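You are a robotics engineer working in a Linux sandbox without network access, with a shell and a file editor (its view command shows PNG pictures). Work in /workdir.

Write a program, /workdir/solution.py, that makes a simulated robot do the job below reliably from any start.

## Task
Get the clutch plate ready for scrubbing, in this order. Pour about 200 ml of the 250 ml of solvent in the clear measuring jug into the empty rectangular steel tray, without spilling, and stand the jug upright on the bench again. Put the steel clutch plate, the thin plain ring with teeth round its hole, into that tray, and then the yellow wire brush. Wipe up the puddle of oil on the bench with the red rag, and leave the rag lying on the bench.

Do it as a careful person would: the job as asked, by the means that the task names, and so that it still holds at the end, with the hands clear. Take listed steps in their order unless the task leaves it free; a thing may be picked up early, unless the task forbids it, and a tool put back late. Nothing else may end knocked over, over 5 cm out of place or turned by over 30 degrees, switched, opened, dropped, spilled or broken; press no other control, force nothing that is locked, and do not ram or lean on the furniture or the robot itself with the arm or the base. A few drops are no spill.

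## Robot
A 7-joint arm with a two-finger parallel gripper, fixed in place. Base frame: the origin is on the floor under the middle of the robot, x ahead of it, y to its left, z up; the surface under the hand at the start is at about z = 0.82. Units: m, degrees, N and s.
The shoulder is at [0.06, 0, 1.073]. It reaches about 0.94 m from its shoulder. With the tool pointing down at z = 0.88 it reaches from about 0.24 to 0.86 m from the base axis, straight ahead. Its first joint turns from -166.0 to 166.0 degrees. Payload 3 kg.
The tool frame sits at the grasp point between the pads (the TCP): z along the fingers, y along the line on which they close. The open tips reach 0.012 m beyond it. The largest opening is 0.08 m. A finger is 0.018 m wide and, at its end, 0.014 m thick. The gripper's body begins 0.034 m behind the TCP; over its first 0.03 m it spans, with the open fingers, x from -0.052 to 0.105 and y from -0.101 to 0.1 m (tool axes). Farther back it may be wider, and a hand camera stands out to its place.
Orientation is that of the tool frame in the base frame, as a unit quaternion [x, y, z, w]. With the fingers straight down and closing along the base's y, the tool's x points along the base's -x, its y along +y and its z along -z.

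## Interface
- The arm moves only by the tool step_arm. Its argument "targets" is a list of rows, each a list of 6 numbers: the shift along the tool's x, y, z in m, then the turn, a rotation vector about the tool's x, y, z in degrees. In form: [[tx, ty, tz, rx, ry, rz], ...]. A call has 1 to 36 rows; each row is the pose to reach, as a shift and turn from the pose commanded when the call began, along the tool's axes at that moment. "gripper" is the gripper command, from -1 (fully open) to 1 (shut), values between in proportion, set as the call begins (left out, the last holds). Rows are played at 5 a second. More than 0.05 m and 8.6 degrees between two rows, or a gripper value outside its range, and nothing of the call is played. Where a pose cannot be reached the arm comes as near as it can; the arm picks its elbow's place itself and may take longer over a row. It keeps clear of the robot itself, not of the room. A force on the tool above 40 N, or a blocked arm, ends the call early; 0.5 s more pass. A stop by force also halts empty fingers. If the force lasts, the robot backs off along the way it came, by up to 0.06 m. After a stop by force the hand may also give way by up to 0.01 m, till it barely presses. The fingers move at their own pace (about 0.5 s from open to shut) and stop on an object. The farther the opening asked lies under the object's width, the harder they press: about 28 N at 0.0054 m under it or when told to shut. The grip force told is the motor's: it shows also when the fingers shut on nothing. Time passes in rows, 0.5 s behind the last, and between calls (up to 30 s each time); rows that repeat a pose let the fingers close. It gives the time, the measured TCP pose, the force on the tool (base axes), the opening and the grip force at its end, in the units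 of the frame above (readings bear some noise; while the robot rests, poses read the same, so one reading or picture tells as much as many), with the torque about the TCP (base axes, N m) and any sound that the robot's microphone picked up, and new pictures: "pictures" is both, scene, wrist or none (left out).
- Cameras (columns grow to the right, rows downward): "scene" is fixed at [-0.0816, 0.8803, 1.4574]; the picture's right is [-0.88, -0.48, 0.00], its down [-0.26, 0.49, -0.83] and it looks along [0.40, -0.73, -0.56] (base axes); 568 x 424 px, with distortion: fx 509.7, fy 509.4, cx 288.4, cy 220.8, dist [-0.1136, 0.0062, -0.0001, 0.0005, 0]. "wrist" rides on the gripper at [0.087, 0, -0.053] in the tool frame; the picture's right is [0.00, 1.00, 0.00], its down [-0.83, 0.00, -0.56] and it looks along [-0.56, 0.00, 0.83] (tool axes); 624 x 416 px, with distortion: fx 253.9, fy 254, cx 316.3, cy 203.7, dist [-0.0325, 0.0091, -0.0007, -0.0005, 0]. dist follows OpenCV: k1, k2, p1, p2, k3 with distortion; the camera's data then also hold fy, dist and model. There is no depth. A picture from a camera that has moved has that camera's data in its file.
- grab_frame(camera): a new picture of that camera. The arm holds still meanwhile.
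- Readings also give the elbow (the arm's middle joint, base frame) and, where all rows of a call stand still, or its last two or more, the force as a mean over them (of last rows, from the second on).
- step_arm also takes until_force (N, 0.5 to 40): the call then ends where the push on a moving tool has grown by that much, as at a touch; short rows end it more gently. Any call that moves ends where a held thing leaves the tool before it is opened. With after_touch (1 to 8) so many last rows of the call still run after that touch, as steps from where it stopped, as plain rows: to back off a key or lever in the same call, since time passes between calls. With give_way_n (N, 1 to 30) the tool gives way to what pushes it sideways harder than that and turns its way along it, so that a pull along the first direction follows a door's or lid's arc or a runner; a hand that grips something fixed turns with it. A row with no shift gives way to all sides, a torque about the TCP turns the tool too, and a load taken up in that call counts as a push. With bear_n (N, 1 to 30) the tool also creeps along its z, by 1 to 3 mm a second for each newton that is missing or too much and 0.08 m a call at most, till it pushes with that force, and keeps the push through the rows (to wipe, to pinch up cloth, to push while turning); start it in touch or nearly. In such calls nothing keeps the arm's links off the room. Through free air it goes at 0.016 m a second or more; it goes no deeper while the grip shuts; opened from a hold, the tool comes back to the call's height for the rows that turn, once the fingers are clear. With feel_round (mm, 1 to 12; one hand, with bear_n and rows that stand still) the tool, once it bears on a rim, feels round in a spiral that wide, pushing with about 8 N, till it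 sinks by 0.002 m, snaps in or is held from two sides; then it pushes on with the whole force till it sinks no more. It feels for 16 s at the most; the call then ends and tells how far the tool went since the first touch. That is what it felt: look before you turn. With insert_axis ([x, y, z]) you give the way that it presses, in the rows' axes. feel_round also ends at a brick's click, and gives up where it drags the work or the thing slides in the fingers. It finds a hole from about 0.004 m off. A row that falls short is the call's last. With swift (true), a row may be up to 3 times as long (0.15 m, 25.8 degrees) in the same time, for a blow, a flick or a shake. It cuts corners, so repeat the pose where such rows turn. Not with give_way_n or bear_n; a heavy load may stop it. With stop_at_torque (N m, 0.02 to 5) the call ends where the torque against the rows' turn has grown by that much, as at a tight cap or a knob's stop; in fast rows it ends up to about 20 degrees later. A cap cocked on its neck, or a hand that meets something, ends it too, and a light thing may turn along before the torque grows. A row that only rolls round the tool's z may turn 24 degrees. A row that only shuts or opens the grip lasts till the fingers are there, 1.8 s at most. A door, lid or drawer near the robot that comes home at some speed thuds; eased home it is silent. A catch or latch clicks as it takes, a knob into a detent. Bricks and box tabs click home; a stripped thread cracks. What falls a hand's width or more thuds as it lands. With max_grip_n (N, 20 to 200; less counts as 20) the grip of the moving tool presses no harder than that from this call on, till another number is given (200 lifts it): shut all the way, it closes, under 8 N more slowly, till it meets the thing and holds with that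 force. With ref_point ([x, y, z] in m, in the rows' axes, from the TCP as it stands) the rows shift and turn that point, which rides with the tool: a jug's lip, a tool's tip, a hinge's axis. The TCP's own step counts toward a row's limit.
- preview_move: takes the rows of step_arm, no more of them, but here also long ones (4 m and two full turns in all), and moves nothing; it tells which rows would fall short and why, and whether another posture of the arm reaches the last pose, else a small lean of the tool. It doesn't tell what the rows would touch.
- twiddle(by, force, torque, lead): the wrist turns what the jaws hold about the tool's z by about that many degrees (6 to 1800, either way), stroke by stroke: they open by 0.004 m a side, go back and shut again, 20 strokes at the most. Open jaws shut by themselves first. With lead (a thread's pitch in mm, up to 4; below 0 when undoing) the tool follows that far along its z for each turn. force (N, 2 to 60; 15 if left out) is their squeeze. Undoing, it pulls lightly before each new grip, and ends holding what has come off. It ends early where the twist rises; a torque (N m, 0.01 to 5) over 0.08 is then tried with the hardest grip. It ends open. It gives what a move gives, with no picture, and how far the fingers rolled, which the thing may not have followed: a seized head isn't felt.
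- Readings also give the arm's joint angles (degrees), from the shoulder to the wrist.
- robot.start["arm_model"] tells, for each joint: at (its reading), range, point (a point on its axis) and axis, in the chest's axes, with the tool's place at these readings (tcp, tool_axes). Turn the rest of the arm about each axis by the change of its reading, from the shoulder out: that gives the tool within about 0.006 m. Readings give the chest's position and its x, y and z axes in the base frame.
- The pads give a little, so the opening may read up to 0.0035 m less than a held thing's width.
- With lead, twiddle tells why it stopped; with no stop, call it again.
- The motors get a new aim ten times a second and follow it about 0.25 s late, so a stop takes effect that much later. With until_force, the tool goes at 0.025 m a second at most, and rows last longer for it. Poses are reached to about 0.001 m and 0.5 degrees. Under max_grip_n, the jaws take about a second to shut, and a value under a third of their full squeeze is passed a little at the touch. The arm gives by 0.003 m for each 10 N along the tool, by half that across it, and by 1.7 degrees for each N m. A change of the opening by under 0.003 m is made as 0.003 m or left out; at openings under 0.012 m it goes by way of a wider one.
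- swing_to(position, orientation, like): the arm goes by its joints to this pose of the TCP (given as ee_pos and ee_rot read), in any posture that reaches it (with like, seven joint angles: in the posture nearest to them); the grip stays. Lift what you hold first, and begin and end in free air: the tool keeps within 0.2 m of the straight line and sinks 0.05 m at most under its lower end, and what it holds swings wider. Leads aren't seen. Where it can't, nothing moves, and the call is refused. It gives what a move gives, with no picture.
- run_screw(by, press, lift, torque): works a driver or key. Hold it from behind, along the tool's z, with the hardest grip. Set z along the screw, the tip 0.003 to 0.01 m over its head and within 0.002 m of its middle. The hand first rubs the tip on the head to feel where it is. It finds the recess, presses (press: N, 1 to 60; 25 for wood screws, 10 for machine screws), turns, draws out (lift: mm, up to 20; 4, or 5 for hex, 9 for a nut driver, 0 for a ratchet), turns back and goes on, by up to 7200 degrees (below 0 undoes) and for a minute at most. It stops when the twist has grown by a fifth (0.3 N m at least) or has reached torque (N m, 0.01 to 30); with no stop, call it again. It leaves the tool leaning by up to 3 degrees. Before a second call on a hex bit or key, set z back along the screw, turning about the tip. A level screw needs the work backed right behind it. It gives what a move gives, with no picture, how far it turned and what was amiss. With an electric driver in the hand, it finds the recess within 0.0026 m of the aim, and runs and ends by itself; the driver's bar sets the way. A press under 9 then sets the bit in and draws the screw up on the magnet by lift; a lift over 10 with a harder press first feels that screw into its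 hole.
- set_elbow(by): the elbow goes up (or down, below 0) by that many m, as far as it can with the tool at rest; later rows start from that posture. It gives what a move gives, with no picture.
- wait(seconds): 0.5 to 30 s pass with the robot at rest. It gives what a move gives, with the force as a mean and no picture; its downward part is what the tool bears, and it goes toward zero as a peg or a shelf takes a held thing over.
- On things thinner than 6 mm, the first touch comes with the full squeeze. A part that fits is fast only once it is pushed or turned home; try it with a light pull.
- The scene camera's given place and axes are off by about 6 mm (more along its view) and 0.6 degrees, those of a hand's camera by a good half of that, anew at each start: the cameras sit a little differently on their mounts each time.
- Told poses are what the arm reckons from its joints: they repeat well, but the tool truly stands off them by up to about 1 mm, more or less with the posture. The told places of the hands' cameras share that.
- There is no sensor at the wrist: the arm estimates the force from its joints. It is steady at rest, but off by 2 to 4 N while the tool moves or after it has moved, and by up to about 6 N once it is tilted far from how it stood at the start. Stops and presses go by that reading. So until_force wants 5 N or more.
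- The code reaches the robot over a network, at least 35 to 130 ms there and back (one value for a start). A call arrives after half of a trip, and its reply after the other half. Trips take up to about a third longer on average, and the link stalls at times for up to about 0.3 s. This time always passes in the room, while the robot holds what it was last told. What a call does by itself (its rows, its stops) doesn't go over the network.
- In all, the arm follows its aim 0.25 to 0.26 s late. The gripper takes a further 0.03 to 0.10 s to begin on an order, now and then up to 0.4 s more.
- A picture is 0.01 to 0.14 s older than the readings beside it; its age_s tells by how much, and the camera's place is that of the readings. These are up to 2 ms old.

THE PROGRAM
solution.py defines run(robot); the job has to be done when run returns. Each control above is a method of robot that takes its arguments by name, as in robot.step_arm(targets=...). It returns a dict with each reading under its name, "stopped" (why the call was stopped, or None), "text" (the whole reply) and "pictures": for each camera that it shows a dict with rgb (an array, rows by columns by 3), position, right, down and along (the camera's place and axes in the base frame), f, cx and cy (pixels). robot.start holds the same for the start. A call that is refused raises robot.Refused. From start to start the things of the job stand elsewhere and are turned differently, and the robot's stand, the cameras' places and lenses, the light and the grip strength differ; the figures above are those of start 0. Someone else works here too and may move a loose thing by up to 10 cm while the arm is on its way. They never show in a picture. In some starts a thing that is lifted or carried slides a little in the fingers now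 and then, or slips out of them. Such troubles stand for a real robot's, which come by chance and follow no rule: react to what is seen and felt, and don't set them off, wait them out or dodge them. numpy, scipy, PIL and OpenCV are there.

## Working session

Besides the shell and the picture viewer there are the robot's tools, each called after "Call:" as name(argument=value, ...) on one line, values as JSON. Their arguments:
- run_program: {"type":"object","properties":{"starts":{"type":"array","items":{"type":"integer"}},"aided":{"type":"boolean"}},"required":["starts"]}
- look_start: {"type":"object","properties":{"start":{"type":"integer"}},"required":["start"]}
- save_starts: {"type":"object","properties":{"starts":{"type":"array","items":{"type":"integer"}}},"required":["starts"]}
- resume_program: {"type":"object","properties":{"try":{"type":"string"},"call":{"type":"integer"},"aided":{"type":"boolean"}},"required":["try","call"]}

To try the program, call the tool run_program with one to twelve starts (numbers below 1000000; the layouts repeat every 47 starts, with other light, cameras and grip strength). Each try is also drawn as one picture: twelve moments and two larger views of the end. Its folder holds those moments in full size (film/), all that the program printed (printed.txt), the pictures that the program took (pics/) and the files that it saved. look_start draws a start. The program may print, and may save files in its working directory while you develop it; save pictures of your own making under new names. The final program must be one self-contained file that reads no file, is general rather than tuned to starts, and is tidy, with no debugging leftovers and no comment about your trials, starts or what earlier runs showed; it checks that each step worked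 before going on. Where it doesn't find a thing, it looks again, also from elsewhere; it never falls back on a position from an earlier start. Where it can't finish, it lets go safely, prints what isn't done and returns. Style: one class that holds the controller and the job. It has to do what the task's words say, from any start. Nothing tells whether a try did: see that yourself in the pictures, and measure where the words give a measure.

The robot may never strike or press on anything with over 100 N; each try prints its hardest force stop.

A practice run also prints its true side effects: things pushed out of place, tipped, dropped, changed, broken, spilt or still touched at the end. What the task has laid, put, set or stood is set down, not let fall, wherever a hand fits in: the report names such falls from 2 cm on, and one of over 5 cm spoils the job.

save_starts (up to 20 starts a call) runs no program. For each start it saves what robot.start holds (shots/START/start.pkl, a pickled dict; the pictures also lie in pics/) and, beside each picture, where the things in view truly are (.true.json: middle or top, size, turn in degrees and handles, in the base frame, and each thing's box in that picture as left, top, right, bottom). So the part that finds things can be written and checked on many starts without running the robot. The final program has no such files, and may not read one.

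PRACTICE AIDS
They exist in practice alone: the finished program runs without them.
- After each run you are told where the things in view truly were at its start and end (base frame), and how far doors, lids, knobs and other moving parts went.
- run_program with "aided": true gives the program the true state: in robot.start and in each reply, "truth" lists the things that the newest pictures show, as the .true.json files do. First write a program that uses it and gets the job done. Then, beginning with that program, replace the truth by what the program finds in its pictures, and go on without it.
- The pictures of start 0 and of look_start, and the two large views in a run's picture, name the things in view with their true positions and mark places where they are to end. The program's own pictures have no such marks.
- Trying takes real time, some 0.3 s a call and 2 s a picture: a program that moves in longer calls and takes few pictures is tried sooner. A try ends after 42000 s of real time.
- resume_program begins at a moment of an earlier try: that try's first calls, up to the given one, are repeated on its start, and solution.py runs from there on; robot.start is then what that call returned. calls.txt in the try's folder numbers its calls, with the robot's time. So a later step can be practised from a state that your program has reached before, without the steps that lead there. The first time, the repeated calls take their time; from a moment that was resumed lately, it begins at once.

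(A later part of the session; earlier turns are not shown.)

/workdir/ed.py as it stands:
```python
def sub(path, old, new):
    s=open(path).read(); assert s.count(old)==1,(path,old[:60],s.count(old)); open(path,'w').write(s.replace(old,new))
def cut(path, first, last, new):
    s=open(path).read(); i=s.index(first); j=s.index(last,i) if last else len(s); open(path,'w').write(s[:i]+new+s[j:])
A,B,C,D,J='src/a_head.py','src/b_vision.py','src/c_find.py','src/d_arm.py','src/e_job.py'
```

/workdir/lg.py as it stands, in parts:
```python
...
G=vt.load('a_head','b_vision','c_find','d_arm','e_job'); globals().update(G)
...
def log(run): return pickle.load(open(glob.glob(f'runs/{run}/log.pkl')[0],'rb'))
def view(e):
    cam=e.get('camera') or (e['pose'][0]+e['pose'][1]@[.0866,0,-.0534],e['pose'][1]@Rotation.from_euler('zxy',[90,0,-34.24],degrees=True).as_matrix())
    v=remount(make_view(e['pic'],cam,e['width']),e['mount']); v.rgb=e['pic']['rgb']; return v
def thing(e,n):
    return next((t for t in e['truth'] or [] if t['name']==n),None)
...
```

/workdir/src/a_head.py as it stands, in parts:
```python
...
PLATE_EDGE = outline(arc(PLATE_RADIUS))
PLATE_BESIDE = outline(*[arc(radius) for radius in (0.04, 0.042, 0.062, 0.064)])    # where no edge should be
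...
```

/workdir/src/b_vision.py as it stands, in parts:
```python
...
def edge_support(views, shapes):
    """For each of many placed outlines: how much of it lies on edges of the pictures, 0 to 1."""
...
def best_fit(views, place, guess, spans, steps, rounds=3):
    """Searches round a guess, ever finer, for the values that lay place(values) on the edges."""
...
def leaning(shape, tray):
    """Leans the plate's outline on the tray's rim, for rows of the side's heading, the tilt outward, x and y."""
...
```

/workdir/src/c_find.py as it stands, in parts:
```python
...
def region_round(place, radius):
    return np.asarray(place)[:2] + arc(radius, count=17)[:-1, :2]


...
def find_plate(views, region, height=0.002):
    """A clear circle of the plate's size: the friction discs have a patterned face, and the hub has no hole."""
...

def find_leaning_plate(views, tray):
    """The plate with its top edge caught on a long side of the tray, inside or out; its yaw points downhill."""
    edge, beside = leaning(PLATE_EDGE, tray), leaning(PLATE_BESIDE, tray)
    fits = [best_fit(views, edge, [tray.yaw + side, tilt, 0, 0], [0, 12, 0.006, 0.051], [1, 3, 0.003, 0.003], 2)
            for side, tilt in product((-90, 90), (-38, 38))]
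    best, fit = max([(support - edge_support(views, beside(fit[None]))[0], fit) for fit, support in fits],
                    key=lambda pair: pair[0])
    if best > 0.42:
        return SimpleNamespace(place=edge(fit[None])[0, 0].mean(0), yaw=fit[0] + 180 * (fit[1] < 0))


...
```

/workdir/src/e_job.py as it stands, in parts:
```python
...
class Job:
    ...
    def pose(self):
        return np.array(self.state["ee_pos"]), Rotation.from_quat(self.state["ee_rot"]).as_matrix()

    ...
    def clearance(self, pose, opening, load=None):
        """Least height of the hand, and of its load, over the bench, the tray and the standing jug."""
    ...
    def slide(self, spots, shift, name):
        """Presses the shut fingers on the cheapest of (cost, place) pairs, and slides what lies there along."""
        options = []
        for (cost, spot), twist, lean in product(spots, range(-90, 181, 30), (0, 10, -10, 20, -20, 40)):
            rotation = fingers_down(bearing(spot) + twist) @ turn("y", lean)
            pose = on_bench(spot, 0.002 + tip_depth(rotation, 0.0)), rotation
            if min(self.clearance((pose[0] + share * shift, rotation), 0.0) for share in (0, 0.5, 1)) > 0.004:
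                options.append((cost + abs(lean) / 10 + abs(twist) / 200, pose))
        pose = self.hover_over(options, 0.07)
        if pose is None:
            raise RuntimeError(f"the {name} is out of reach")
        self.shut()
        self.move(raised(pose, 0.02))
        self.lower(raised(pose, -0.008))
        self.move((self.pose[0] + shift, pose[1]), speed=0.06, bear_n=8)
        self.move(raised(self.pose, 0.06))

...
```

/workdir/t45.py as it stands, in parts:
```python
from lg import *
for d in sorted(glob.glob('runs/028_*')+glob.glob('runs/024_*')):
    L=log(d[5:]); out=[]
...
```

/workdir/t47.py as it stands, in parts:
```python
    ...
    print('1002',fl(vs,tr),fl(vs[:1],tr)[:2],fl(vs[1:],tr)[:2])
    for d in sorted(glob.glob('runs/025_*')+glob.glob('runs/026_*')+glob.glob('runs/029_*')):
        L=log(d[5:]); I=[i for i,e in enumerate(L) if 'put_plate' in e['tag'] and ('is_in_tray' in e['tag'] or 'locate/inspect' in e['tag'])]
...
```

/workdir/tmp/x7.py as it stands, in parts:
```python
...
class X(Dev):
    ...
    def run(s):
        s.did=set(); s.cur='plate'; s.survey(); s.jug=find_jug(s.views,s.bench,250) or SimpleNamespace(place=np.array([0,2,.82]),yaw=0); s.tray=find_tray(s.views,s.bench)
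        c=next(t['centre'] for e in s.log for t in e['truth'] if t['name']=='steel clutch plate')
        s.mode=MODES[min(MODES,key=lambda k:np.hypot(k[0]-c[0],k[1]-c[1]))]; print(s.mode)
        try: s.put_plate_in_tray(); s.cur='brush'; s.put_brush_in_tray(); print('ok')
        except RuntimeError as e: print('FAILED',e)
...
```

Call:
run_program(starts=[0,1,2,3,5,6,11,17,21,26,40,46], aided=true)

```text
start 0: the program ran to its end; ended at 220 s after 166 calls; force stops 0; side effects: none; picture: runs/031_start0/film.png
truly, at the start (base frame, m): measuring jug middle [0.179, 0.419, 0.892], turned -11.0 degrees; wash tray middle [0.587, 0.29, 0.847], turned 135.0 degrees; workbench top top [0.593, 0.338, 0.82], turned -45.0 degrees; steel clutch plate middle [0.653, -0.045, 0.821], turned -7.0 degrees; yellow wire brush middle [0.303, 0.163, 0.826], turned -91.0 degrees; red rag middle [0.806, 0.142, 0.823], its own corners [[0.833, -0.022, 0.821], [0.963, 0.157, 0.821], [0.778, 0.302, 0.821], [0.642, 0.122, 0.821]], 99% lying open; friction disc middle [0.38, 0.508, 0.828], turned 71.0 degrees; friction disc middle [0.378, 0.51, 0.825], turned 58.0 degrees; friction disc middle [0.377, 0.511, 0.822], turned 45.0 degrees
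truly, at the end (base frame, m): measuring jug middle [0.179, 0.419, 0.892], turned -11.0 degrees; wash tray middle [0.587, 0.291, 0.847], turned 135.0 degrees; workbench top top [0.593, 0.338, 0.82], turned -45.0 degrees; steel clutch plate middle [0.584, 0.29, 0.825], turned -42.0 degrees; yellow wire brush middle [0.601, 0.292, 0.833], turned -72.0 degrees; red rag middle [0.806, 0.142, 0.823], its own corners [[0.833, -0.022, 0.821], [0.963, 0.157, 0.821], [0.778, 0.302, 0.821], [0.642, 0.122, 0.821]], 99% lying open; clutch hub middle [0.67, 0.416, 0.837], turned 45.0 degrees; oil dish middle [0.812, 0.359, 0.838], turned 45.0 degrees; clutch spring middle [0.789, 0.488, 0.835], turned 45.0 degrees; clutch spring middle [0.741, 0.536, 0.835], turned 45.0 degrees; clutch spring middle [0.771, 0.517, 0.835], turned 45.0 degrees; clutch spring middle [0.819, 0.469, 0.835], turned 45.0 degrees; clutch bolt middle [0.667, 0.589, 0.828], turned 53.0 degrees; friction disc middle [0.38, 0.508, 0.828], turned 71.0 degrees; friction disc middle [0.378, 0.51, 0.825], turned 58.0 degrees; friction disc middle [0.377, 0.511, 0.822], turned 45.0 degrees
(0.155, 0.05)
ok

start 1: the program ran to its end; ended at 176 s after 132 calls; force stops 0; side effects: none; picture: runs/031_start1/film.png
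truly, at the start (base frame, m): measuring jug middle [0.349, 0.374, 0.892], turned -47.0 degrees; wash tray middle [0.658, 0.29, 0.847], turned 135.0 degrees; workbench top top [0.663, 0.338, 0.82], turned -45.0 degrees; steel clutch plate middle [0.625, -0.095, 0.821], turned -40.0 degrees; yellow wire brush middle [0.287, 0.293, 0.826], turned 142.0 degrees; red rag middle [0.877, 0.142, 0.823], its own corners [[0.904, -0.021, 0.821], [1.033, 0.157, 0.821], [0.849, 0.302, 0.821], [0.712, 0.122, 0.821]], 99% lying open
truly, at the end (base frame, m): measuring jug middle [0.349, 0.374, 0.892], turned -47.0 degrees; wash tray middle [0.658, 0.29, 0.847], turned 135.0 degrees; workbench top top [0.663, 0.338, 0.82], turned -45.0 degrees; steel clutch plate middle [0.66, 0.291, 0.825], turned 7.0 degrees; yellow wire brush middle [0.287, 0.293, 0.826], turned 142.0 degrees; red rag middle [0.877, 0.142, 0.823], its own corners [[0.904, -0.021, 0.821], [1.033, 0.157, 0.821], [0.849, 0.302, 0.821], [0.712, 0.122, 0.821]], 99% lying open; friction disc middle [0.45, 0.508, 0.828], turned 71.0 degrees; friction disc middle [0.449, 0.51, 0.825], turned 58.0 degrees; friction disc middle [0.448, 0.511, 0.822], turned 45.0 degrees
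(0.11, 0.155)
FAILED the brush is out of reach

start 2: the program ran to its end; ended at 155 s after 137 calls; force stops 0; side effects: none; picture: runs/031_start2/film.png
truly, at the start (base frame, m): measuring jug middle [0.477, 0.247, 0.892], turned 156.0 degrees; wash tray middle [0.67, -0.16, 0.847], turned 90.0 degrees; workbench top top [0.708, -0.13, 0.82], turned -90.0 degrees; steel clutch plate middle [0.419, -0.517, 0.821], turned 98.0 degrees; yellow wire brush middle [0.451, -0.081, 0.826], turned 114.0 degrees; red rag middle [0.72, -0.42, 0.823], its own corners [[0.624, -0.554, 0.821], [0.841, -0.52, 0.821], [0.814, -0.286, 0.821], [0.59, -0.317, 0.821]], 99% lying open
truly, at the end (base frame, m): measuring jug middle [0.477, 0.247, 0.892], turned 156.0 degrees; wash tray middle [0.67, -0.16, 0.847], turned 90.0 degrees; workbench top top [0.708, -0.13, 0.82], turned -90.0 degrees; steel clutch plate middle [0.581, -0.159, 0.866], turned -164.0 degrees; yellow wire brush middle [0.45, -0.077, 0.826], turned 114.0 degrees; red rag middle [0.72, -0.42, 0.823], its own corners [[0.624, -0.554, 0.821], [0.841, -0.52, 0.821], [0.814, -0.286, 0.821], [0.59, -0.317, 0.821]], 99% lying open; clutch hub middle [0.818, -0.13, 0.837], turned 0.0 degrees; red cap middle [0.978, -0.39, 1.01], turned -90.0 degrees; oil dish middle [0.878, -0.27, 0.838], turned 0.0 degrees; clutch spring middle [0.953, -0.163, 0.835], turned 0.0 degrees; clutch spring middle [0.953, -0.095, 0.835], turned 0.0 degrees; clutch spring middle [0.961, -0.129, 0.835], turned 0.0 degrees; clutch spring middle [0.961, -0.197, 0.835], turned 0.0 degrees; clutch bolt middle [0.939, -0.005, 0.828], turned 8.0 degrees; clutch bolt middle [0.939, 0.025, 0.828], turned -12.0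 degrees; bolt dish middle [0.958, 0.01, 0.834], turned 0.0 degrees
(0.095, 0.1)
FAILED the plate is out of reach

start 3: the program ran to its end; ended at 186 s after 131 calls; force stops 0; side effects: none; picture: runs/031_start3/film.png
truly, at the start (base frame, m): measuring jug middle [0.159, 0.374, 0.892], turned -4.0 degrees; wash tray middle [0.587, 0.29, 0.847], turned 135.0 degrees; workbench top top [0.593, 0.338, 0.82], turned -45.0 degrees; steel clutch plate middle [0.737, -0.115, 0.821], turned 2.0 degrees; yellow wire brush middle [0.376, 0.141, 0.826], turned 59.0 degrees; red rag middle [0.806, 0.142, 0.823], its own corners [[0.833, -0.022, 0.821], [0.963, 0.157, 0.821], [0.778, 0.302, 0.821], [0.642, 0.122, 0.821]], 99% lying open
truly, at the end (base frame, m): measuring jug middle [0.159, 0.374, 0.892], turned -4.0 degrees; wash tray middle [0.587, 0.29, 0.847], turned 135.0 degrees; workbench top top [0.593, 0.338, 0.82], turned -45.0 degrees; steel clutch plate middle [0.579, 0.279, 0.825], turned 43.0 degrees; yellow wire brush middle [0.579, 0.28, 0.833], turned -45.0 degrees; red rag middle [0.806, 0.142, 0.823], its own corners [[0.833, -0.022, 0.821], [0.963, 0.157, 0.821], [0.778, 0.302, 0.821], [0.642, 0.122, 0.821]], 99% lying open; clutch hub middle [0.67, 0.416, 0.837], turned 45.0 degrees; oil dish middle [0.812, 0.359, 0.838], turned 45.0 degrees; friction disc middle [0.38, 0.508, 0.828], turned 71.0 degrees; clutch spring middle [0.789, 0.488, 0.835], turned 45.0 degrees; friction disc middle [0.378, 0.51, 0.825], turned 58.0 degrees; friction disc middle [0.377, 0.511, 0.822], turned 45.0 degrees; clutch spring middle [0.741, 0.536, 0.835], turned 45.0 degrees; clutch spring middle [0.771, 0.517, 0.835], turned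 45.0 degrees; clutch spring middle [0.819, 0.469, 0.835], turned 45.0 degrees; clutch bolt middle [0.667, 0.589, 0.828], turned 53.0 degrees
(0.085, 0.09)
ok

start 5: the program ran to its end; ended at 139 s after 98 calls; force stops 0; side effects: wire brush was dropped, not set down; yellow wire brush was let fall 5 cm into its place; picture: runs/031_start5/film.png
truly, at the start (base frame, m): measuring jug middle [0.365, 0.367, 0.892], turned -8.0 degrees; wash tray middle [0.799, 0.29, 0.847], turned 135.0 degrees; workbench top top [0.805, 0.338, 0.82], turned -45.0 degrees; steel clutch plate middle [0.837, 0.018, 0.821], turned -61.0 degrees; yellow wire brush middle [0.572, 0.112, 0.826], turned -175.0 degrees; red rag middle [1.018, 0.142, 0.823], its own corners [[1.045, -0.022, 0.821], [1.175, 0.157, 0.821], [0.99, 0.302, 0.821], [0.854, 0.122, 0.821]], 99% lying open
truly, at the end (base frame, m): measuring jug middle [0.365, 0.367, 0.892], turned -8.0 degrees; wash tray middle [0.799, 0.29, 0.847], turned 135.0 degrees; workbench top top [0.805, 0.338, 0.82], turned -45.0 degrees; steel clutch plate middle [0.785, 0.281, 0.825], turned -33.0 degrees; yellow wire brush middle [0.774, 0.265, 0.83], turned -48.0 degrees; red rag middle [1.018, 0.142, 0.823], its own corners [[1.045, -0.022, 0.821], [1.175, 0.157, 0.821], [0.99, 0.302, 0.821], [0.854, 0.122, 0.821]], 99% lying open; clutch hub middle [0.883, 0.416, 0.837], turned 45.0 degrees; friction disc middle [0.592, 0.508, 0.828], turned 71.0 degrees; friction disc middle [0.591, 0.51, 0.825], turned 58.0 degrees; friction disc middle [0.589, 0.511, 0.822], turned 45.0 degrees; oil dish middle [1.024, 0.359, 0.838], turned 45.0 degrees; clutch spring middle [1.001, 0.488, 0.835], turned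 45.0 degrees; clutch spring middle [0.953, 0.536, 0.835], turned 45.0 degrees; clutch spring middle [0.983, 0.517, 0.835], turned 45.0 degrees; clutch bolt middle [0.88, 0.589, 0.828], turned 53.0 degrees; clutch spring middle [1.031, 0.469, 0.835], turned 45.0 degrees
(0.045, 0.04)
ok

start 6: the program ran to its end; ended at 255 s after 227 calls; force stops 0; side effects: steel clutch plate was let fall 5 cm into its place; picture: runs/031_start6/film.png
truly, at the start (base frame, m): measuring jug middle [0.39, 0.198, 0.892], turned 145.0 degrees; wash tray middle [0.573, -0.167, 0.847], turned -3.0 degrees; workbench top top [0.658, -0.23, 0.82], turned -90.0 degrees; steel clutch plate middle [0.427, -0.487, 0.821], turned 36.0 degrees; yellow wire brush middle [0.293, -0.199, 0.826], turned -94.0 degrees; red rag middle [0.67, -0.52, 0.823], its own corners [[0.574, -0.654, 0.821], [0.791, -0.62, 0.821], [0.764, -0.386, 0.821], [0.54, -0.417, 0.821]], 99% lying open
truly, at the end (base frame, m): measuring jug middle [0.39, 0.198, 0.892], turned 145.0 degrees; wash tray middle [0.573, -0.167, 0.847], turned -3.0 degrees; workbench top top [0.658, -0.23, 0.82], turned -90.0 degrees; steel clutch plate middle [0.574, -0.181, 0.825], turned 101.0 degrees; yellow wire brush middle [0.578, -0.098, 0.879], turned 178.0 degrees; red rag middle [0.67, -0.52, 0.823], its own corners [[0.574, -0.654, 0.821], [0.791, -0.62, 0.821], [0.764, -0.386, 0.821], [0.54, -0.417, 0.821]], 99% lying open
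(0.075, 0.075)
FAILED the brush is not to be seen

start 11: the program ran to its end; ended at 195 s after 143 calls; force stops 0; side effects: none; picture: runs/031_start11/film.png
truly, at the start (base frame, m): measuring jug middle [0.352, 0.117, 0.892], turned 101.0 degrees; wash tray middle [0.62, -0.26, 0.847], turned 90.0 degrees; workbench top top [0.658, -0.23, 0.82], turned -90.0 degrees; steel clutch plate middle [0.375, -0.659, 0.821], turned 175.0 degrees; yellow wire brush middle [0.382, -0.132, 0.826], turned -75.0 degrees; red rag middle [0.67, -0.52, 0.823], its own corners [[0.574, -0.654, 0.821], [0.791, -0.62, 0.821], [0.764, -0.386, 0.821], [0.54, -0.417, 0.821]], 99% lying open
truly, at the end (base frame, m): measuring jug middle [0.352, 0.117, 0.892], turned 101.0 degrees; wash tray middle [0.616, -0.263, 0.847], turned 87.0 degrees; workbench top top [0.658, -0.23, 0.82], turned -90.0 degrees; steel clutch plate middle [0.599, -0.259, 0.825], turned -176.0 degrees; yellow wire brush middle [0.641, -0.27, 0.83], turned 73.0 degrees; red rag middle [0.67, -0.52, 0.823], its own corners [[0.574, -0.654, 0.821], [0.791, -0.62, 0.821], [0.764, -0.386, 0.821], [0.54, -0.417, 0.821]], 99% lying open; clutch hub middle [0.768, -0.23, 0.837], turned 0.0 degrees; oil dish middle [0.828, -0.37, 0.838], turned 0.0 degrees; clutch spring middle [0.903, -0.263, 0.835], turned 0.0 degrees; clutch spring middle [0.903, -0.195, 0.835], turned 0.0 degrees; friction disc middle [0.628, 0.041, 0.828], turned 26.0 degrees; clutch spring middle [0.911, -0.229, 0.835], turned 0.0 degrees; friction disc middle [0.628, 0.043, 0.825], turned 13.0 degrees; clutch spring middle [0.911, -0.297, 0.835], turned 0.0 degrees; friction disc middle [0.628, 0.045, 0.822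], turned 0.0 degrees; clutch bolt middle [0.889, -0.105, 0.828], turned 8.0 degrees
(0.068, 0.065)
ok

start 17: the program ran to its end; ended at 142 s after 107 calls; force stops 0; side effects: yellow wire brush was let fall 3 cm into its place; picture: runs/031_start17/film.png
truly, at the start (base frame, m): measuring jug middle [0.171, 0.449, 0.892], turned 131.0 degrees; wash tray middle [0.622, 0.325, 0.847], turned 135.0 degrees; workbench top top [0.628, 0.373, 0.82], turned -45.0 degrees; steel clutch plate middle [0.763, -0.087, 0.821], turned -18.0 degrees; yellow wire brush middle [0.511, 0.452, 0.826], turned -129.0 degrees; red rag middle [0.842, 0.177, 0.823], its own corners [[0.868, 0.014, 0.821], [0.998, 0.192, 0.821], [0.813, 0.338, 0.821], [0.677, 0.157, 0.821]], 99% lying open; friction disc middle [0.415, 0.544, 0.828], turned 71.0 degrees; friction disc middle [0.414, 0.545, 0.825], turned 58.0 degrees; friction disc middle [0.412, 0.547, 0.822], turned 45.0 degrees
truly, at the end (base frame, m): measuring jug middle [0.171, 0.449, 0.892], turned 131.0 degrees; wash tray middle [0.622, 0.325, 0.847], turned 135.0 degrees; workbench top top [0.628, 0.373, 0.82], turned -45.0 degrees; steel clutch plate middle [0.611, 0.316, 0.825], turned 15.0 degrees; yellow wire brush middle [0.593, 0.299, 0.83], turned -46.0 degrees; red rag middle [0.842, 0.177, 0.823], its own corners [[0.868, 0.014, 0.821], [0.998, 0.192, 0.821], [0.813, 0.338, 0.821], [0.677, 0.157, 0.821]], 99% lying open; clutch hub middle [0.706, 0.451, 0.837], turned 45.0 degrees; oil dish middle [0.847, 0.394, 0.838], turned 45.0 degrees; clutch spring middle [0.825, 0.523, 0.835], turned 45.0 degrees; clutch spring middle [0.854, 0.505, 0.835], turned 45.0 degrees; clutch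 spring middle [0.777, 0.571, 0.835], turned 45.0 degrees; clutch spring middle [0.806, 0.553, 0.835], turned 45.0 degrees; red cap middle [1.003, 0.38, 1.01], turned -45.0 degrees; friction disc middle [0.415, 0.544, 0.828], turned 71.0 degrees; friction disc middle [0.414, 0.545, 0.825], turned 58.0 degrees; clutch bolt middle [0.681, 0.646, 0.828], turned 33.0 degrees
(0.06, 0.055)
ok

start 21: the program ran to its end; ended at 132 s after 92 calls; force stops 0; side effects: none; picture: runs/031_start21/film.png
truly, at the start (base frame, m): measuring jug middle [0.211, 0.39, 0.892], turned -121.0 degrees; wash tray middle [0.513, 0.355, 0.847], turned 35.0 degrees; workbench top top [0.628, 0.373, 0.82], turned -45.0 degrees; steel clutch plate middle [0.671, -0.015, 0.821], turned -60.0 degrees; yellow wire brush middle [0.365, 0.267, 0.826], turned 129.0 degrees; red rag middle [0.842, 0.177, 0.823], its own corners [[0.868, 0.014, 0.821], [0.998, 0.192, 0.821], [0.813, 0.338, 0.821], [0.677, 0.157, 0.821]], 99% lying open; friction disc middle [0.415, 0.544, 0.828], turned 71.0 degrees; friction disc middle [0.414, 0.545, 0.825], turned 58.0 degrees; friction disc middle [0.412, 0.547, 0.822], turned 45.0 degrees
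truly, at the end (base frame, m): measuring jug middle [0.211, 0.39, 0.892], turned -121.0 degrees; wash tray middle [0.513, 0.355, 0.847], turned 35.0 degrees; workbench top top [0.628, 0.373, 0.82], turned -45.0 degrees; steel clutch plate middle [0.522, 0.341, 0.825], turned -10.0 degrees; yellow wire brush middle [0.5, 0.379, 0.832], turned 27.0 degrees; red rag middle [0.842, 0.177, 0.823], its own corners [[0.868, 0.014, 0.821], [0.998, 0.192, 0.821], [0.813, 0.338, 0.821], [0.677, 0.157, 0.821]], 99% lying open; friction disc middle [0.415, 0.544, 0.828], turned 71.0 degrees; friction disc middle [0.414, 0.545, 0.825], turned 58.0 degrees; friction disc middle [0.412, 0.547, 0.822], turned 45.0 degrees; clutch hub middle [0.706, 0.451, 0.837], turned 45.0 degrees; clutch basket middle [0.518, 0.667, 0.84], turned 45.0 degrees; clutch bolt middle [0.703, 0.624, 0.828], turned 53.0 degrees; oil dish middle [0.847, 0.394, 0.838], turned 45.0 degrees; clutch bolt middle [0.681, 0.646, 0.828], turned 33.0 degrees; clutch spring middle [0.777, 0.571, 0.835], turned 45.0 degrees; bolt dish middle [0.706, 0.649, 0.834], turned 45.0 degrees
(0.052, 0.045)
ok

start 26: the program ran to its end; ended at 151 s after 117 calls; force stops 0; side effects: steel plate was dropped, not set down; steel clutch plate was let fall 6 cm into its place; yellow wire brush was let fall 4 cm into its place; picture: runs/031_start26/film.png
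truly, at the start (base frame, m): measuring jug middle [0.226, 0.317, 0.892], turned 130.0 degrees; wash tray middle [0.587, 0.219, 0.847], turned 135.0 degrees; workbench top top [0.593, 0.267, 0.82], turned -45.0 degrees; steel clutch plate middle [0.667, -0.21, 0.821], turned -74.0 degrees; yellow wire brush middle [0.385, 0.104, 0.826], turned -142.0 degrees; red rag middle [0.806, 0.071, 0.823], its own corners [[0.833, -0.092, 0.821], [0.963, 0.086, 0.821], [0.778, 0.231, 0.821], [0.642, 0.051, 0.821]], 99% lying open; friction disc middle [0.38, 0.438, 0.828], turned 71.0 degrees; friction disc middle [0.378, 0.439, 0.825], turned 58.0 degrees; friction disc middle [0.377, 0.44, 0.822], turned 45.0 degrees; clutch hub middle [0.67, 0.345, 0.837], turned 45.0 degrees; clutch basket middle [0.483, 0.561, 0.84], turned 45.0 degrees
truly, at the end (base frame, m): measuring jug middle [0.226, 0.317, 0.892], turned 130.0 degrees; wash tray middle [0.587, 0.219, 0.847], turned 135.0 degrees; workbench top top [0.593, 0.267, 0.82], turned -45.0 degrees; steel clutch plate middle [0.569, 0.215, 0.825], turned -17.0 degrees; yellow wire brush middle [0.559, 0.196, 0.832], turned -47.0 degrees; red rag middle [0.806, 0.071, 0.823], its own corners [[0.833, -0.092, 0.821], [0.963, 0.086, 0.821], [0.778, 0.231, 0.821], [0.642, 0.051, 0.821]], 99% lying open; clutch hub middle [0.67, 0.345, 0.837], turned 45.0 degrees; oil dish middle [0.812, 0.288, 0.838], turned 45.0 degrees; friction disc middle [0.38, 0.438, 0.828], turned 71.0 degrees; friction disc middle [0.378, 0.439, 0.825], turned 58.0 degrees; clutch spring middle [0.789, 0.417, 0.835], turned 45.0 degrees; friction disc middle [0.377, 0.44, 0.822], turned 45.0 degrees; clutch spring middle [0.741, 0.465, 0.835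], turned 45.0 degrees; clutch spring middle [0.771, 0.447, 0.835], turned 45.0 degrees; clutch spring middle [0.819, 0.399, 0.835], turned 45.0 degrees; clutch bolt middle [0.646, 0.54, 0.828], turned 33.0 degrees
(0.045, 0.035)
ok

start 40: the program ran to its end; ended at 177 s after 132 calls; force stops 0; side effects: none; picture: runs/031_start40/film.png
truly, at the start (base frame, m): measuring jug middle [0.383, 0.279, 0.892], turned 168.0 degrees; wash tray middle [0.728, 0.29, 0.847], turned 135.0 degrees; workbench top top [0.734, 0.338, 0.82], turned -45.0 degrees; steel clutch plate middle [0.725, -0.038, 0.821], turned 116.0 degrees; yellow wire brush middle [0.552, 0.08, 0.826], turned -51.0 degrees; red rag middle [0.948, 0.142, 0.823], its own corners [[0.975, -0.021, 0.821], [1.104, 0.157, 0.821], [0.919, 0.302, 0.821], [0.783, 0.122, 0.821]], 99% lying open
truly, at the end (base frame, m): measuring jug middle [0.383, 0.279, 0.892], turned 168.0 degrees; wash tray middle [0.732, 0.292, 0.847], turned 134.0 degrees; workbench top top [0.734, 0.338, 0.82], turned -45.0 degrees; steel clutch plate middle [0.724, 0.286, 0.825], turned 143.0 degrees; yellow wire brush middle [0.727, 0.287, 0.832], turned -44.0 degrees; red rag middle [0.948, 0.142, 0.823], its own corners [[0.975, -0.021, 0.821], [1.104, 0.157, 0.821], [0.919, 0.302, 0.821], [0.783, 0.122, 0.821]], 99% lying open; clutch hub middle [0.812, 0.416, 0.837], turned 45.0 degrees; oil dish middle [0.953, 0.359, 0.838], turned 45.0 degrees; friction disc middle [0.521, 0.508, 0.828], turned 71.0 degrees; friction disc middle [0.52, 0.51, 0.825], turned 58.0 degrees; clutch spring middle [0.931, 0.488, 0.835], turned 45.0 degrees; friction disc middle [0.518, 0.511, 0.822], turned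 45.0 degrees; clutch spring middle [0.882, 0.536, 0.835], turned 45.0 degrees; clutch spring middle [0.912, 0.518, 0.835], turned 45.0 degrees; clutch spring middle [0.96, 0.47, 0.835], turned 45.0 degrees; clutch bolt middle [0.809, 0.589, 0.828], turned 53.0 degrees
(0.038, 0.11)
ok

start 46: the program ran to its end; ended at 579 s after 474 calls; force stops 0; side effects: wash tray was pushed out of place; picture: runs/031_start46/film.png
truly, at the start (base frame, m): measuring jug middle [0.351, 0.57, 0.892], turned -133.0 degrees; wash tray middle [0.728, 0.29, 0.847], turned 135.0 degrees; workbench top top [0.734, 0.338, 0.82], turned -45.0 degrees; steel clutch plate middle [0.817, -0.016, 0.821], turned 177.0 degrees; yellow wire brush middle [0.374, 0.253, 0.826], turned -12.0 degrees; red rag middle [0.948, 0.142, 0.823], its own corners [[0.975, -0.021, 0.821], [1.104, 0.157, 0.821], [0.919, 0.302, 0.821], [0.783, 0.122, 0.821]], 99% lying open
truly, at the end (base frame, m): measuring jug middle [0.351, 0.57, 0.892], turned -133.0 degrees; wash tray middle [0.592, 0.224, 0.847], turned 116.0 degrees; workbench top top [0.734, 0.338, 0.82], turned -45.0 degrees; steel clutch plate middle [0.577, 0.215, 0.825], turned 174.0 degrees; yellow wire brush middle [0.749, 0.296, 0.827], turned -76.0 degrees; red rag middle [0.948, 0.142, 0.823], its own corners [[0.975, -0.021, 0.821], [1.104, 0.157, 0.821], [0.919, 0.302, 0.821], [0.783, 0.122, 0.821]], 99% lying open; clutch hub middle [0.812, 0.416, 0.837], turned 45.0 degrees; oil dish middle [0.953, 0.359, 0.838], turned 45.0 degrees; friction disc middle [0.521, 0.508, 0.828], turned 71.0 degrees; friction disc middle [0.52, 0.51, 0.825], turned 58.0 degrees; friction disc middle [0.518, 0.511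, 0.822], turned 45.0 degrees; clutch spring middle [0.931, 0.488, 0.835], turned 45.0 degrees; clutch spring middle [0.882, 0.536, 0.835], turned 45.0 degrees; clutch spring middle [0.912, 0.518, 0.835], turned 45.0 degrees; clutch spring middle [0.96, 0.47, 0.835], turned 45.0 degrees; clutch bolt middle [0.809, 0.589, 0.828], turned 53.0 degrees
(0.1, 0.085)
ok
```

```bash
cd /workdir && cat > ev2.sh <<'E'
#!/bin/bash
# ev2.sh run n : positions, shuts and failures after the first forced release
sed -n '/FORCED/,$p' runs/$1/events.txt | grep -v " look \| open \|\[\]$" | sed 's#put_[a-z]*_in_tray/put_in_tray/##; s/stopped in row [0-9]*: //; s/ j3.*//; s/   */ /g' | awk '{k=$0; sub(/^ *[0-9]+ /,"",k); if (k!=p) print; p=k}' | cut -c1-125 | head -${2:-12}
E
chmod +x ev2.sh; for s in 0 2 3 6 11 26; do echo == $s; ./ev2.sh 031_start$s 11; done; echo == 46; ./ev2.sh 031_start46 40
```

```text
== 0
 58 FORCED 0.155 slope 20.228
 66 [('steel c', [0.001, 0.152, 0.001], 0)]
 78 [('steel c', [0.003, 0.151, 0.001], 0)]
 81 [('steel c', [0.001, 0.152, 0.001], 0)]
 91 shut pick_up [0.447, 0.209, 0.832] 17 w 0.029 28.3
 92 move-fail pick_up/move [0.447, 0.209, 0.854] [0.447, 0.209, 0.862] w 0.0 the held thing left the tool; the commanded pose
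 99 [('steel c', [-0.002, 0.153, 0.001], 0)]
 114 shut pick_up [0.451, 0.148, 0.832] 115 w 0.029 27.4
 133 [('steel c', [0.0, 0.001, 0.005], 0)]
 138 [('yellow ', [0.111, 0.288, 0.006], 5)]
 152 shut pick_up [0.303, 0.159, 0.834] 58 w 0.014 27.9
== 2
 93 FORCED 0.095 slope 19.942
 101 [('steel c', [-0.002, 0.088, 0.046], 58)]
 106 [('steel c', [-0.002, 0.089, 0.046], 58)]
 112 [('steel c', [-0.001, 0.086, 0.046], 58)]
 114 [('steel c', [-0.002, 0.089, 0.046], 58)]
== 3
 60 FORCED 0.085 slope 14.121
 71 [('steel c', [-0.001, 0.039, 0.032], 30)]
 76 shut is_in_tray/unhook_plate [0.561, 0.259, 0.926] 17 w 0.0 18.7
 94 [('steel c', [-0.001, 0.012, 0.005], 0)]
 102 [('yellow ', [0.046, 0.255, 0.006], 5)]
 112 shut pick_up [0.376, 0.14, 0.834] 34 w 0.014 38.1
 120 FORCED 0.09 slope 13.93
 132 [('yellow ', [-0.006, 0.133, 0.007], 90)]
 138 [('yellow ', [-0.067, 0.156, 0.007], 90)]
 144 [('yellow ', [-0.007, 0.134, 0.007], 90)]
 158 shut pick_up [0.495, 0.184, 0.842] -56 w 0.006 37.8
== 6
 56 FORCED 0.075 slope 19.902
 66 [('steel c', [0.001, -0.014, 0.005], 0)]
 71 [('yellow ', [-0.279, -0.046, 0.006], 5)]
 86 shut pick_up [0.293, -0.199, 0.835] 128 w 0.014 33.4
 96 FORCED 0.075 slope 13.791
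 103 [('yellow ', [0.001, 0.069, 0.059], 8)]
 108 [('yellow ', [0.001, 0.07, 0.059], 8)]
 114 [('yellow ', [0.0, 0.067, 0.059], 8)]
 116 [('yellow ', [0.0, 0.069, 0.059], 8)]
== 11
 58 FORCED 0.068 slope 20.036
 66 [('steel c', [0.003, 0.035, 0.03], 28)]
 71 shut is_in_tray/unhook_plate [0.586, -0.258, 0.924] 26 w 0.0 24.2
 87 [('steel c', [0.004, 0.015, 0.005], 0)]
 94 [('yellow ', [0.129, 0.237, 0.006], 5)]
 108 shut pick_up [0.382, -0.135, 0.834] 129 w 0.014 31.3
 114 FORCED 0.065 slope 13.808
 126 [('yellow ', [0.005, 0.052, 0.034], 17)]
 131 [('yellow ', [-0.005, 0.067, 0.034], 17)]
 137 [('yellow ', [-0.012, 0.071, 0.034], 17)]
 138 [('yellow ', [-0.014, 0.067, 0.034], 17)]
== 26
 58 FORCED 0.045 slope 20.364
 66 [('steel c', [-0.025, 0.15, 0.001], 0)]
 77 [('steel c', [-0.024, 0.149, 0.001], 0)]
 79 [('steel c', [-0.025, 0.15, 0.001], 0)]
 104 shut pick_up [0.526, 0.069, 0.832] 37 w 0.03 22.7
 110 move-fail lower_into_tray/lower_into_tray/move [0.587, 0.161, 0.882] [0.614, 0.192, 0.853] w 0.0 the held thing left the
 116 [('steel c', [0.009, 0.016, 0.005], 0)]
 121 [('yellow ', [0.06, 0.224, 0.006], 5)]
 130 shut pick_up [0.383, 0.103, 0.834] 21 w 0.014 23.0
 139 FORCED 0.035 slope 14.096
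 151 [('yellow ', [0.003, 0.036, 0.012], 31)]
== 46
 57 FORCED 0.1 slope 19.989
 68 [('steel c', [0.001, 0.138, 0.001], 0)]
 75 [('steel c', [0.004, 0.142, 0.001], 0)]
 82 [('steel c', [-0.002, 0.139, 0.001], 0)]
 84 [('steel c', [0.005, 0.141, 0.001], 0)]
 90 shut slide_into_the_open/slide [0.6, 0.18, 0.904] 30 w 0.0 19.3
 105 [('steel c', [0.016, 0.209, 0.001], 0)]
 118 shut pick_up [0.537, 0.164, 0.833] 71 w 0.029 25.4
 138 [('steel c', [-0.001, 0.004, 0.005], 0)]
 144 [('yellow ', [0.222, 0.291, 0.006], 5)]
 158 shut pick_up [0.371, 0.253, 0.835] 130 w 0.014 25.1
 165 FORCED 0.085 slope 13.714
 178 [('yellow ', [-0.002, 0.077, 0.06], 8)]
 185 [('yellow ', [-0.037, 0.096, 0.06], 8)]
 191 [('yellow ', [-0.01, 0.074, 0.06], 8)]
 193 [('yellow ', [-0.037, 0.095, 0.06], 8)]
 448 shut slide_into_the_open/slide [0.67, 0.261, 0.906] 0 w 0.0 18.9
 455 move-fail slide_into_the_open/slide/move [0.572, 0.178, 0.845] [0.564, 0.173, 0.852] w 0.0 
 463 [('yellow ', [-0.063, 0.203, 0.013], 90)]
 511 shut slide_into_the_open/slide [0.61, 0.171, 0.904] 0 w 0.0 19.3
 523 [('yellow ', [-0.078, 0.228, 0.013], 90)]
 558 shut pick_up [0.577, 0.158, 0.841] 102 w 0.007 25.1
 560 short lower_into_tray/lower_into_tray [0.761, 0.304, 0.847] 87 [15.2, 17.0, 1.7, 129.1, -0.3, 34.0, -102.1]
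 579 [('yellow ', [-0.004, 0.014, 0.007], 90)]
```

```bash
cd /workdir && python3 - <<'E'
from ed import *
sub(C,'[0, 12, 0.006, 0.051]','[0, 18, 0.006, 0.051]'); sub(C,'(-38, 38)','(-44, 44)')
sub(J,'''            if min(self.clearance((pose[0] + share * shift, rotation), 0.0) for share in (0, 0.5, 1)) > 0.004:
''','''            if all(self.clearance((place, rotation), 0.0) > 0.004
                   for place in np.linspace(pose[0], pose[0] + shift, 13)):
''')
E
cat > t49.py <<'E'
from lg import *
G['find_leaning_plate'].__globals__
def fl(views,tray):
    edge,beside=leaning(PLATE_EDGE,tray),leaning(PLATE_BESIDE,tray)
    fits=[best_fit(views,edge,[tray.yaw+side,tilt,0,0],[0,18,.006,.051],[1,3,.003,.003],2) for side,tilt in product((-90,90),(-44,44))]
    d,f=max([(s-edge_support(views,beside(f[None]))[0],f) for f,s in fits],key=lambda x:x[0]); return round(float(d),2),f[1],edge(f[None])[0,0].mean(0)
neg=[]
for d in sorted(glob.glob('runs/031_*')+glob.glob('runs/025_*')+glob.glob('runs/026_*')+glob.glob('runs/028_*')):
    L=log(d[5:])
    for i,e in enumerate(L):
        p=thing(e,'steel clutch plate')
        if 'put_plate' in e['tag'] and 'is_in_tray' in e['tag'] and p:
            v=view(e); r=fl([v],e['tray'])
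            if p['tilt']>10: print(d[5:],i,r[0],r[1],p['tilt'],(r[2]-p['centre'])*1e3,'flat?',bool(find_plate([v],region_round(e['tray'].place,.09),.006)))
            else: neg.append(r[0])
print(len(neg),sorted(neg)[-8:])
E
python3 t49.py
```

```text
025_start0 7 0.5 33.0 33 [ 0.07  3.33 -0.18] flat? False
025_start0 8 0.58 32.0 33 [-2.33  1.52 -0.99] flat? False
025_start6 9 0.44 35.0 34 [ 2.03 -0.07  0.4 ] flat? False
025_start6 10 0.57 35.0 34 [0.17 2.45 0.4 ] flat? False
031_start11 8 0.56 -29.0 28 [ 1.44 -0.54 -0.18] flat? False
031_start17 8 0.55 -26.0 26 [ 1.05  2.22 -0.66] flat? False
031_start2 13 0.53 58.0 58 [0.29 3.64 0.43] flat? False
031_start2 14 0.51 58.0 58 [-2.68  1.29  0.43] flat? False
031_start2 15 0.52 58.0 58 [0.31 4.   0.43] flat? False
031_start21 8 0.62 -29.0 30 [-0.16  2.31 -2.18] flat? False
031_start3 8 0.6 -30.0 30 [ 0.85 -0.33 -1.38] flat? False
031_start40 8 0.59 -29.0 29 [ 0.91  1.25 -1.18] flat? False
031_start5 8 0.54 -32.0 32 [ 1.45  3.33 -0.78] flat? False
65 [0.29, 0.29, 0.3, 0.31, 0.31, 0.32, 0.34, 0.36]
```

```bash
cd /workdir && ls && cat mk.sh && wc -l src/*.py
```

```text
avg.py
base.py
cal.py
camlib.py
col.py
dv.py
e1.py
e2.py
e3.py
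e4.py
e5.py
e6.py
e7.py
e8.py
ed.py
ev.sh
ev2.sh
lg.py
mk.sh
montage.py
mounts.pkl
pics
runs
shots
sm.py
solution.py
src
src_v1
src_v2
src_v3
src_v3b
src_v3c
start0
t1.py
t10.py
t11.py
t12.py
t13.py
t13b.py
t14.py
t15.py
t16.py
t17.py
t18.py
t19.py
t2.py
t20.py
t21.py
t22.py
t23.py
t24.py
t25.py
t26.py
t27.py
t28.py
t29.py
t3.py
t30.py
t31.py
t32.py
t33.py
t34.py
t35.py
t36.py
t37.py
t38.py
t39.py
t4.py
t40.py
t41.py
t42.py
t43.py
t44.py
t45.py
t46.py
t47.py
t48.py
t49.py
t5.py
t6.py
t7.py
t8.py
t9.py
th.pkl
tmp
truthlib.py
unw.py
vt.py
vw.py
#!/bin/bash
# ./mk.sh [extra files]  -> solution.py
cd /workdir; cat src/a_head.py src/b_vision.py src/c_find.py src/d_arm.py src/e_job.py "$@" > solution.py; python3 -m pyflakes solution.py 2>/dev/null; python3 -c "import solution"
  137 src/a_head.py
  181 src/b_vision.py
  220 src/c_find.py
  134 src/d_arm.py
  631 src/e_job.py
   48 src/z_dev.py
    8 src/z_dump.py
   13 src/z_fill.py
 1372 total
```

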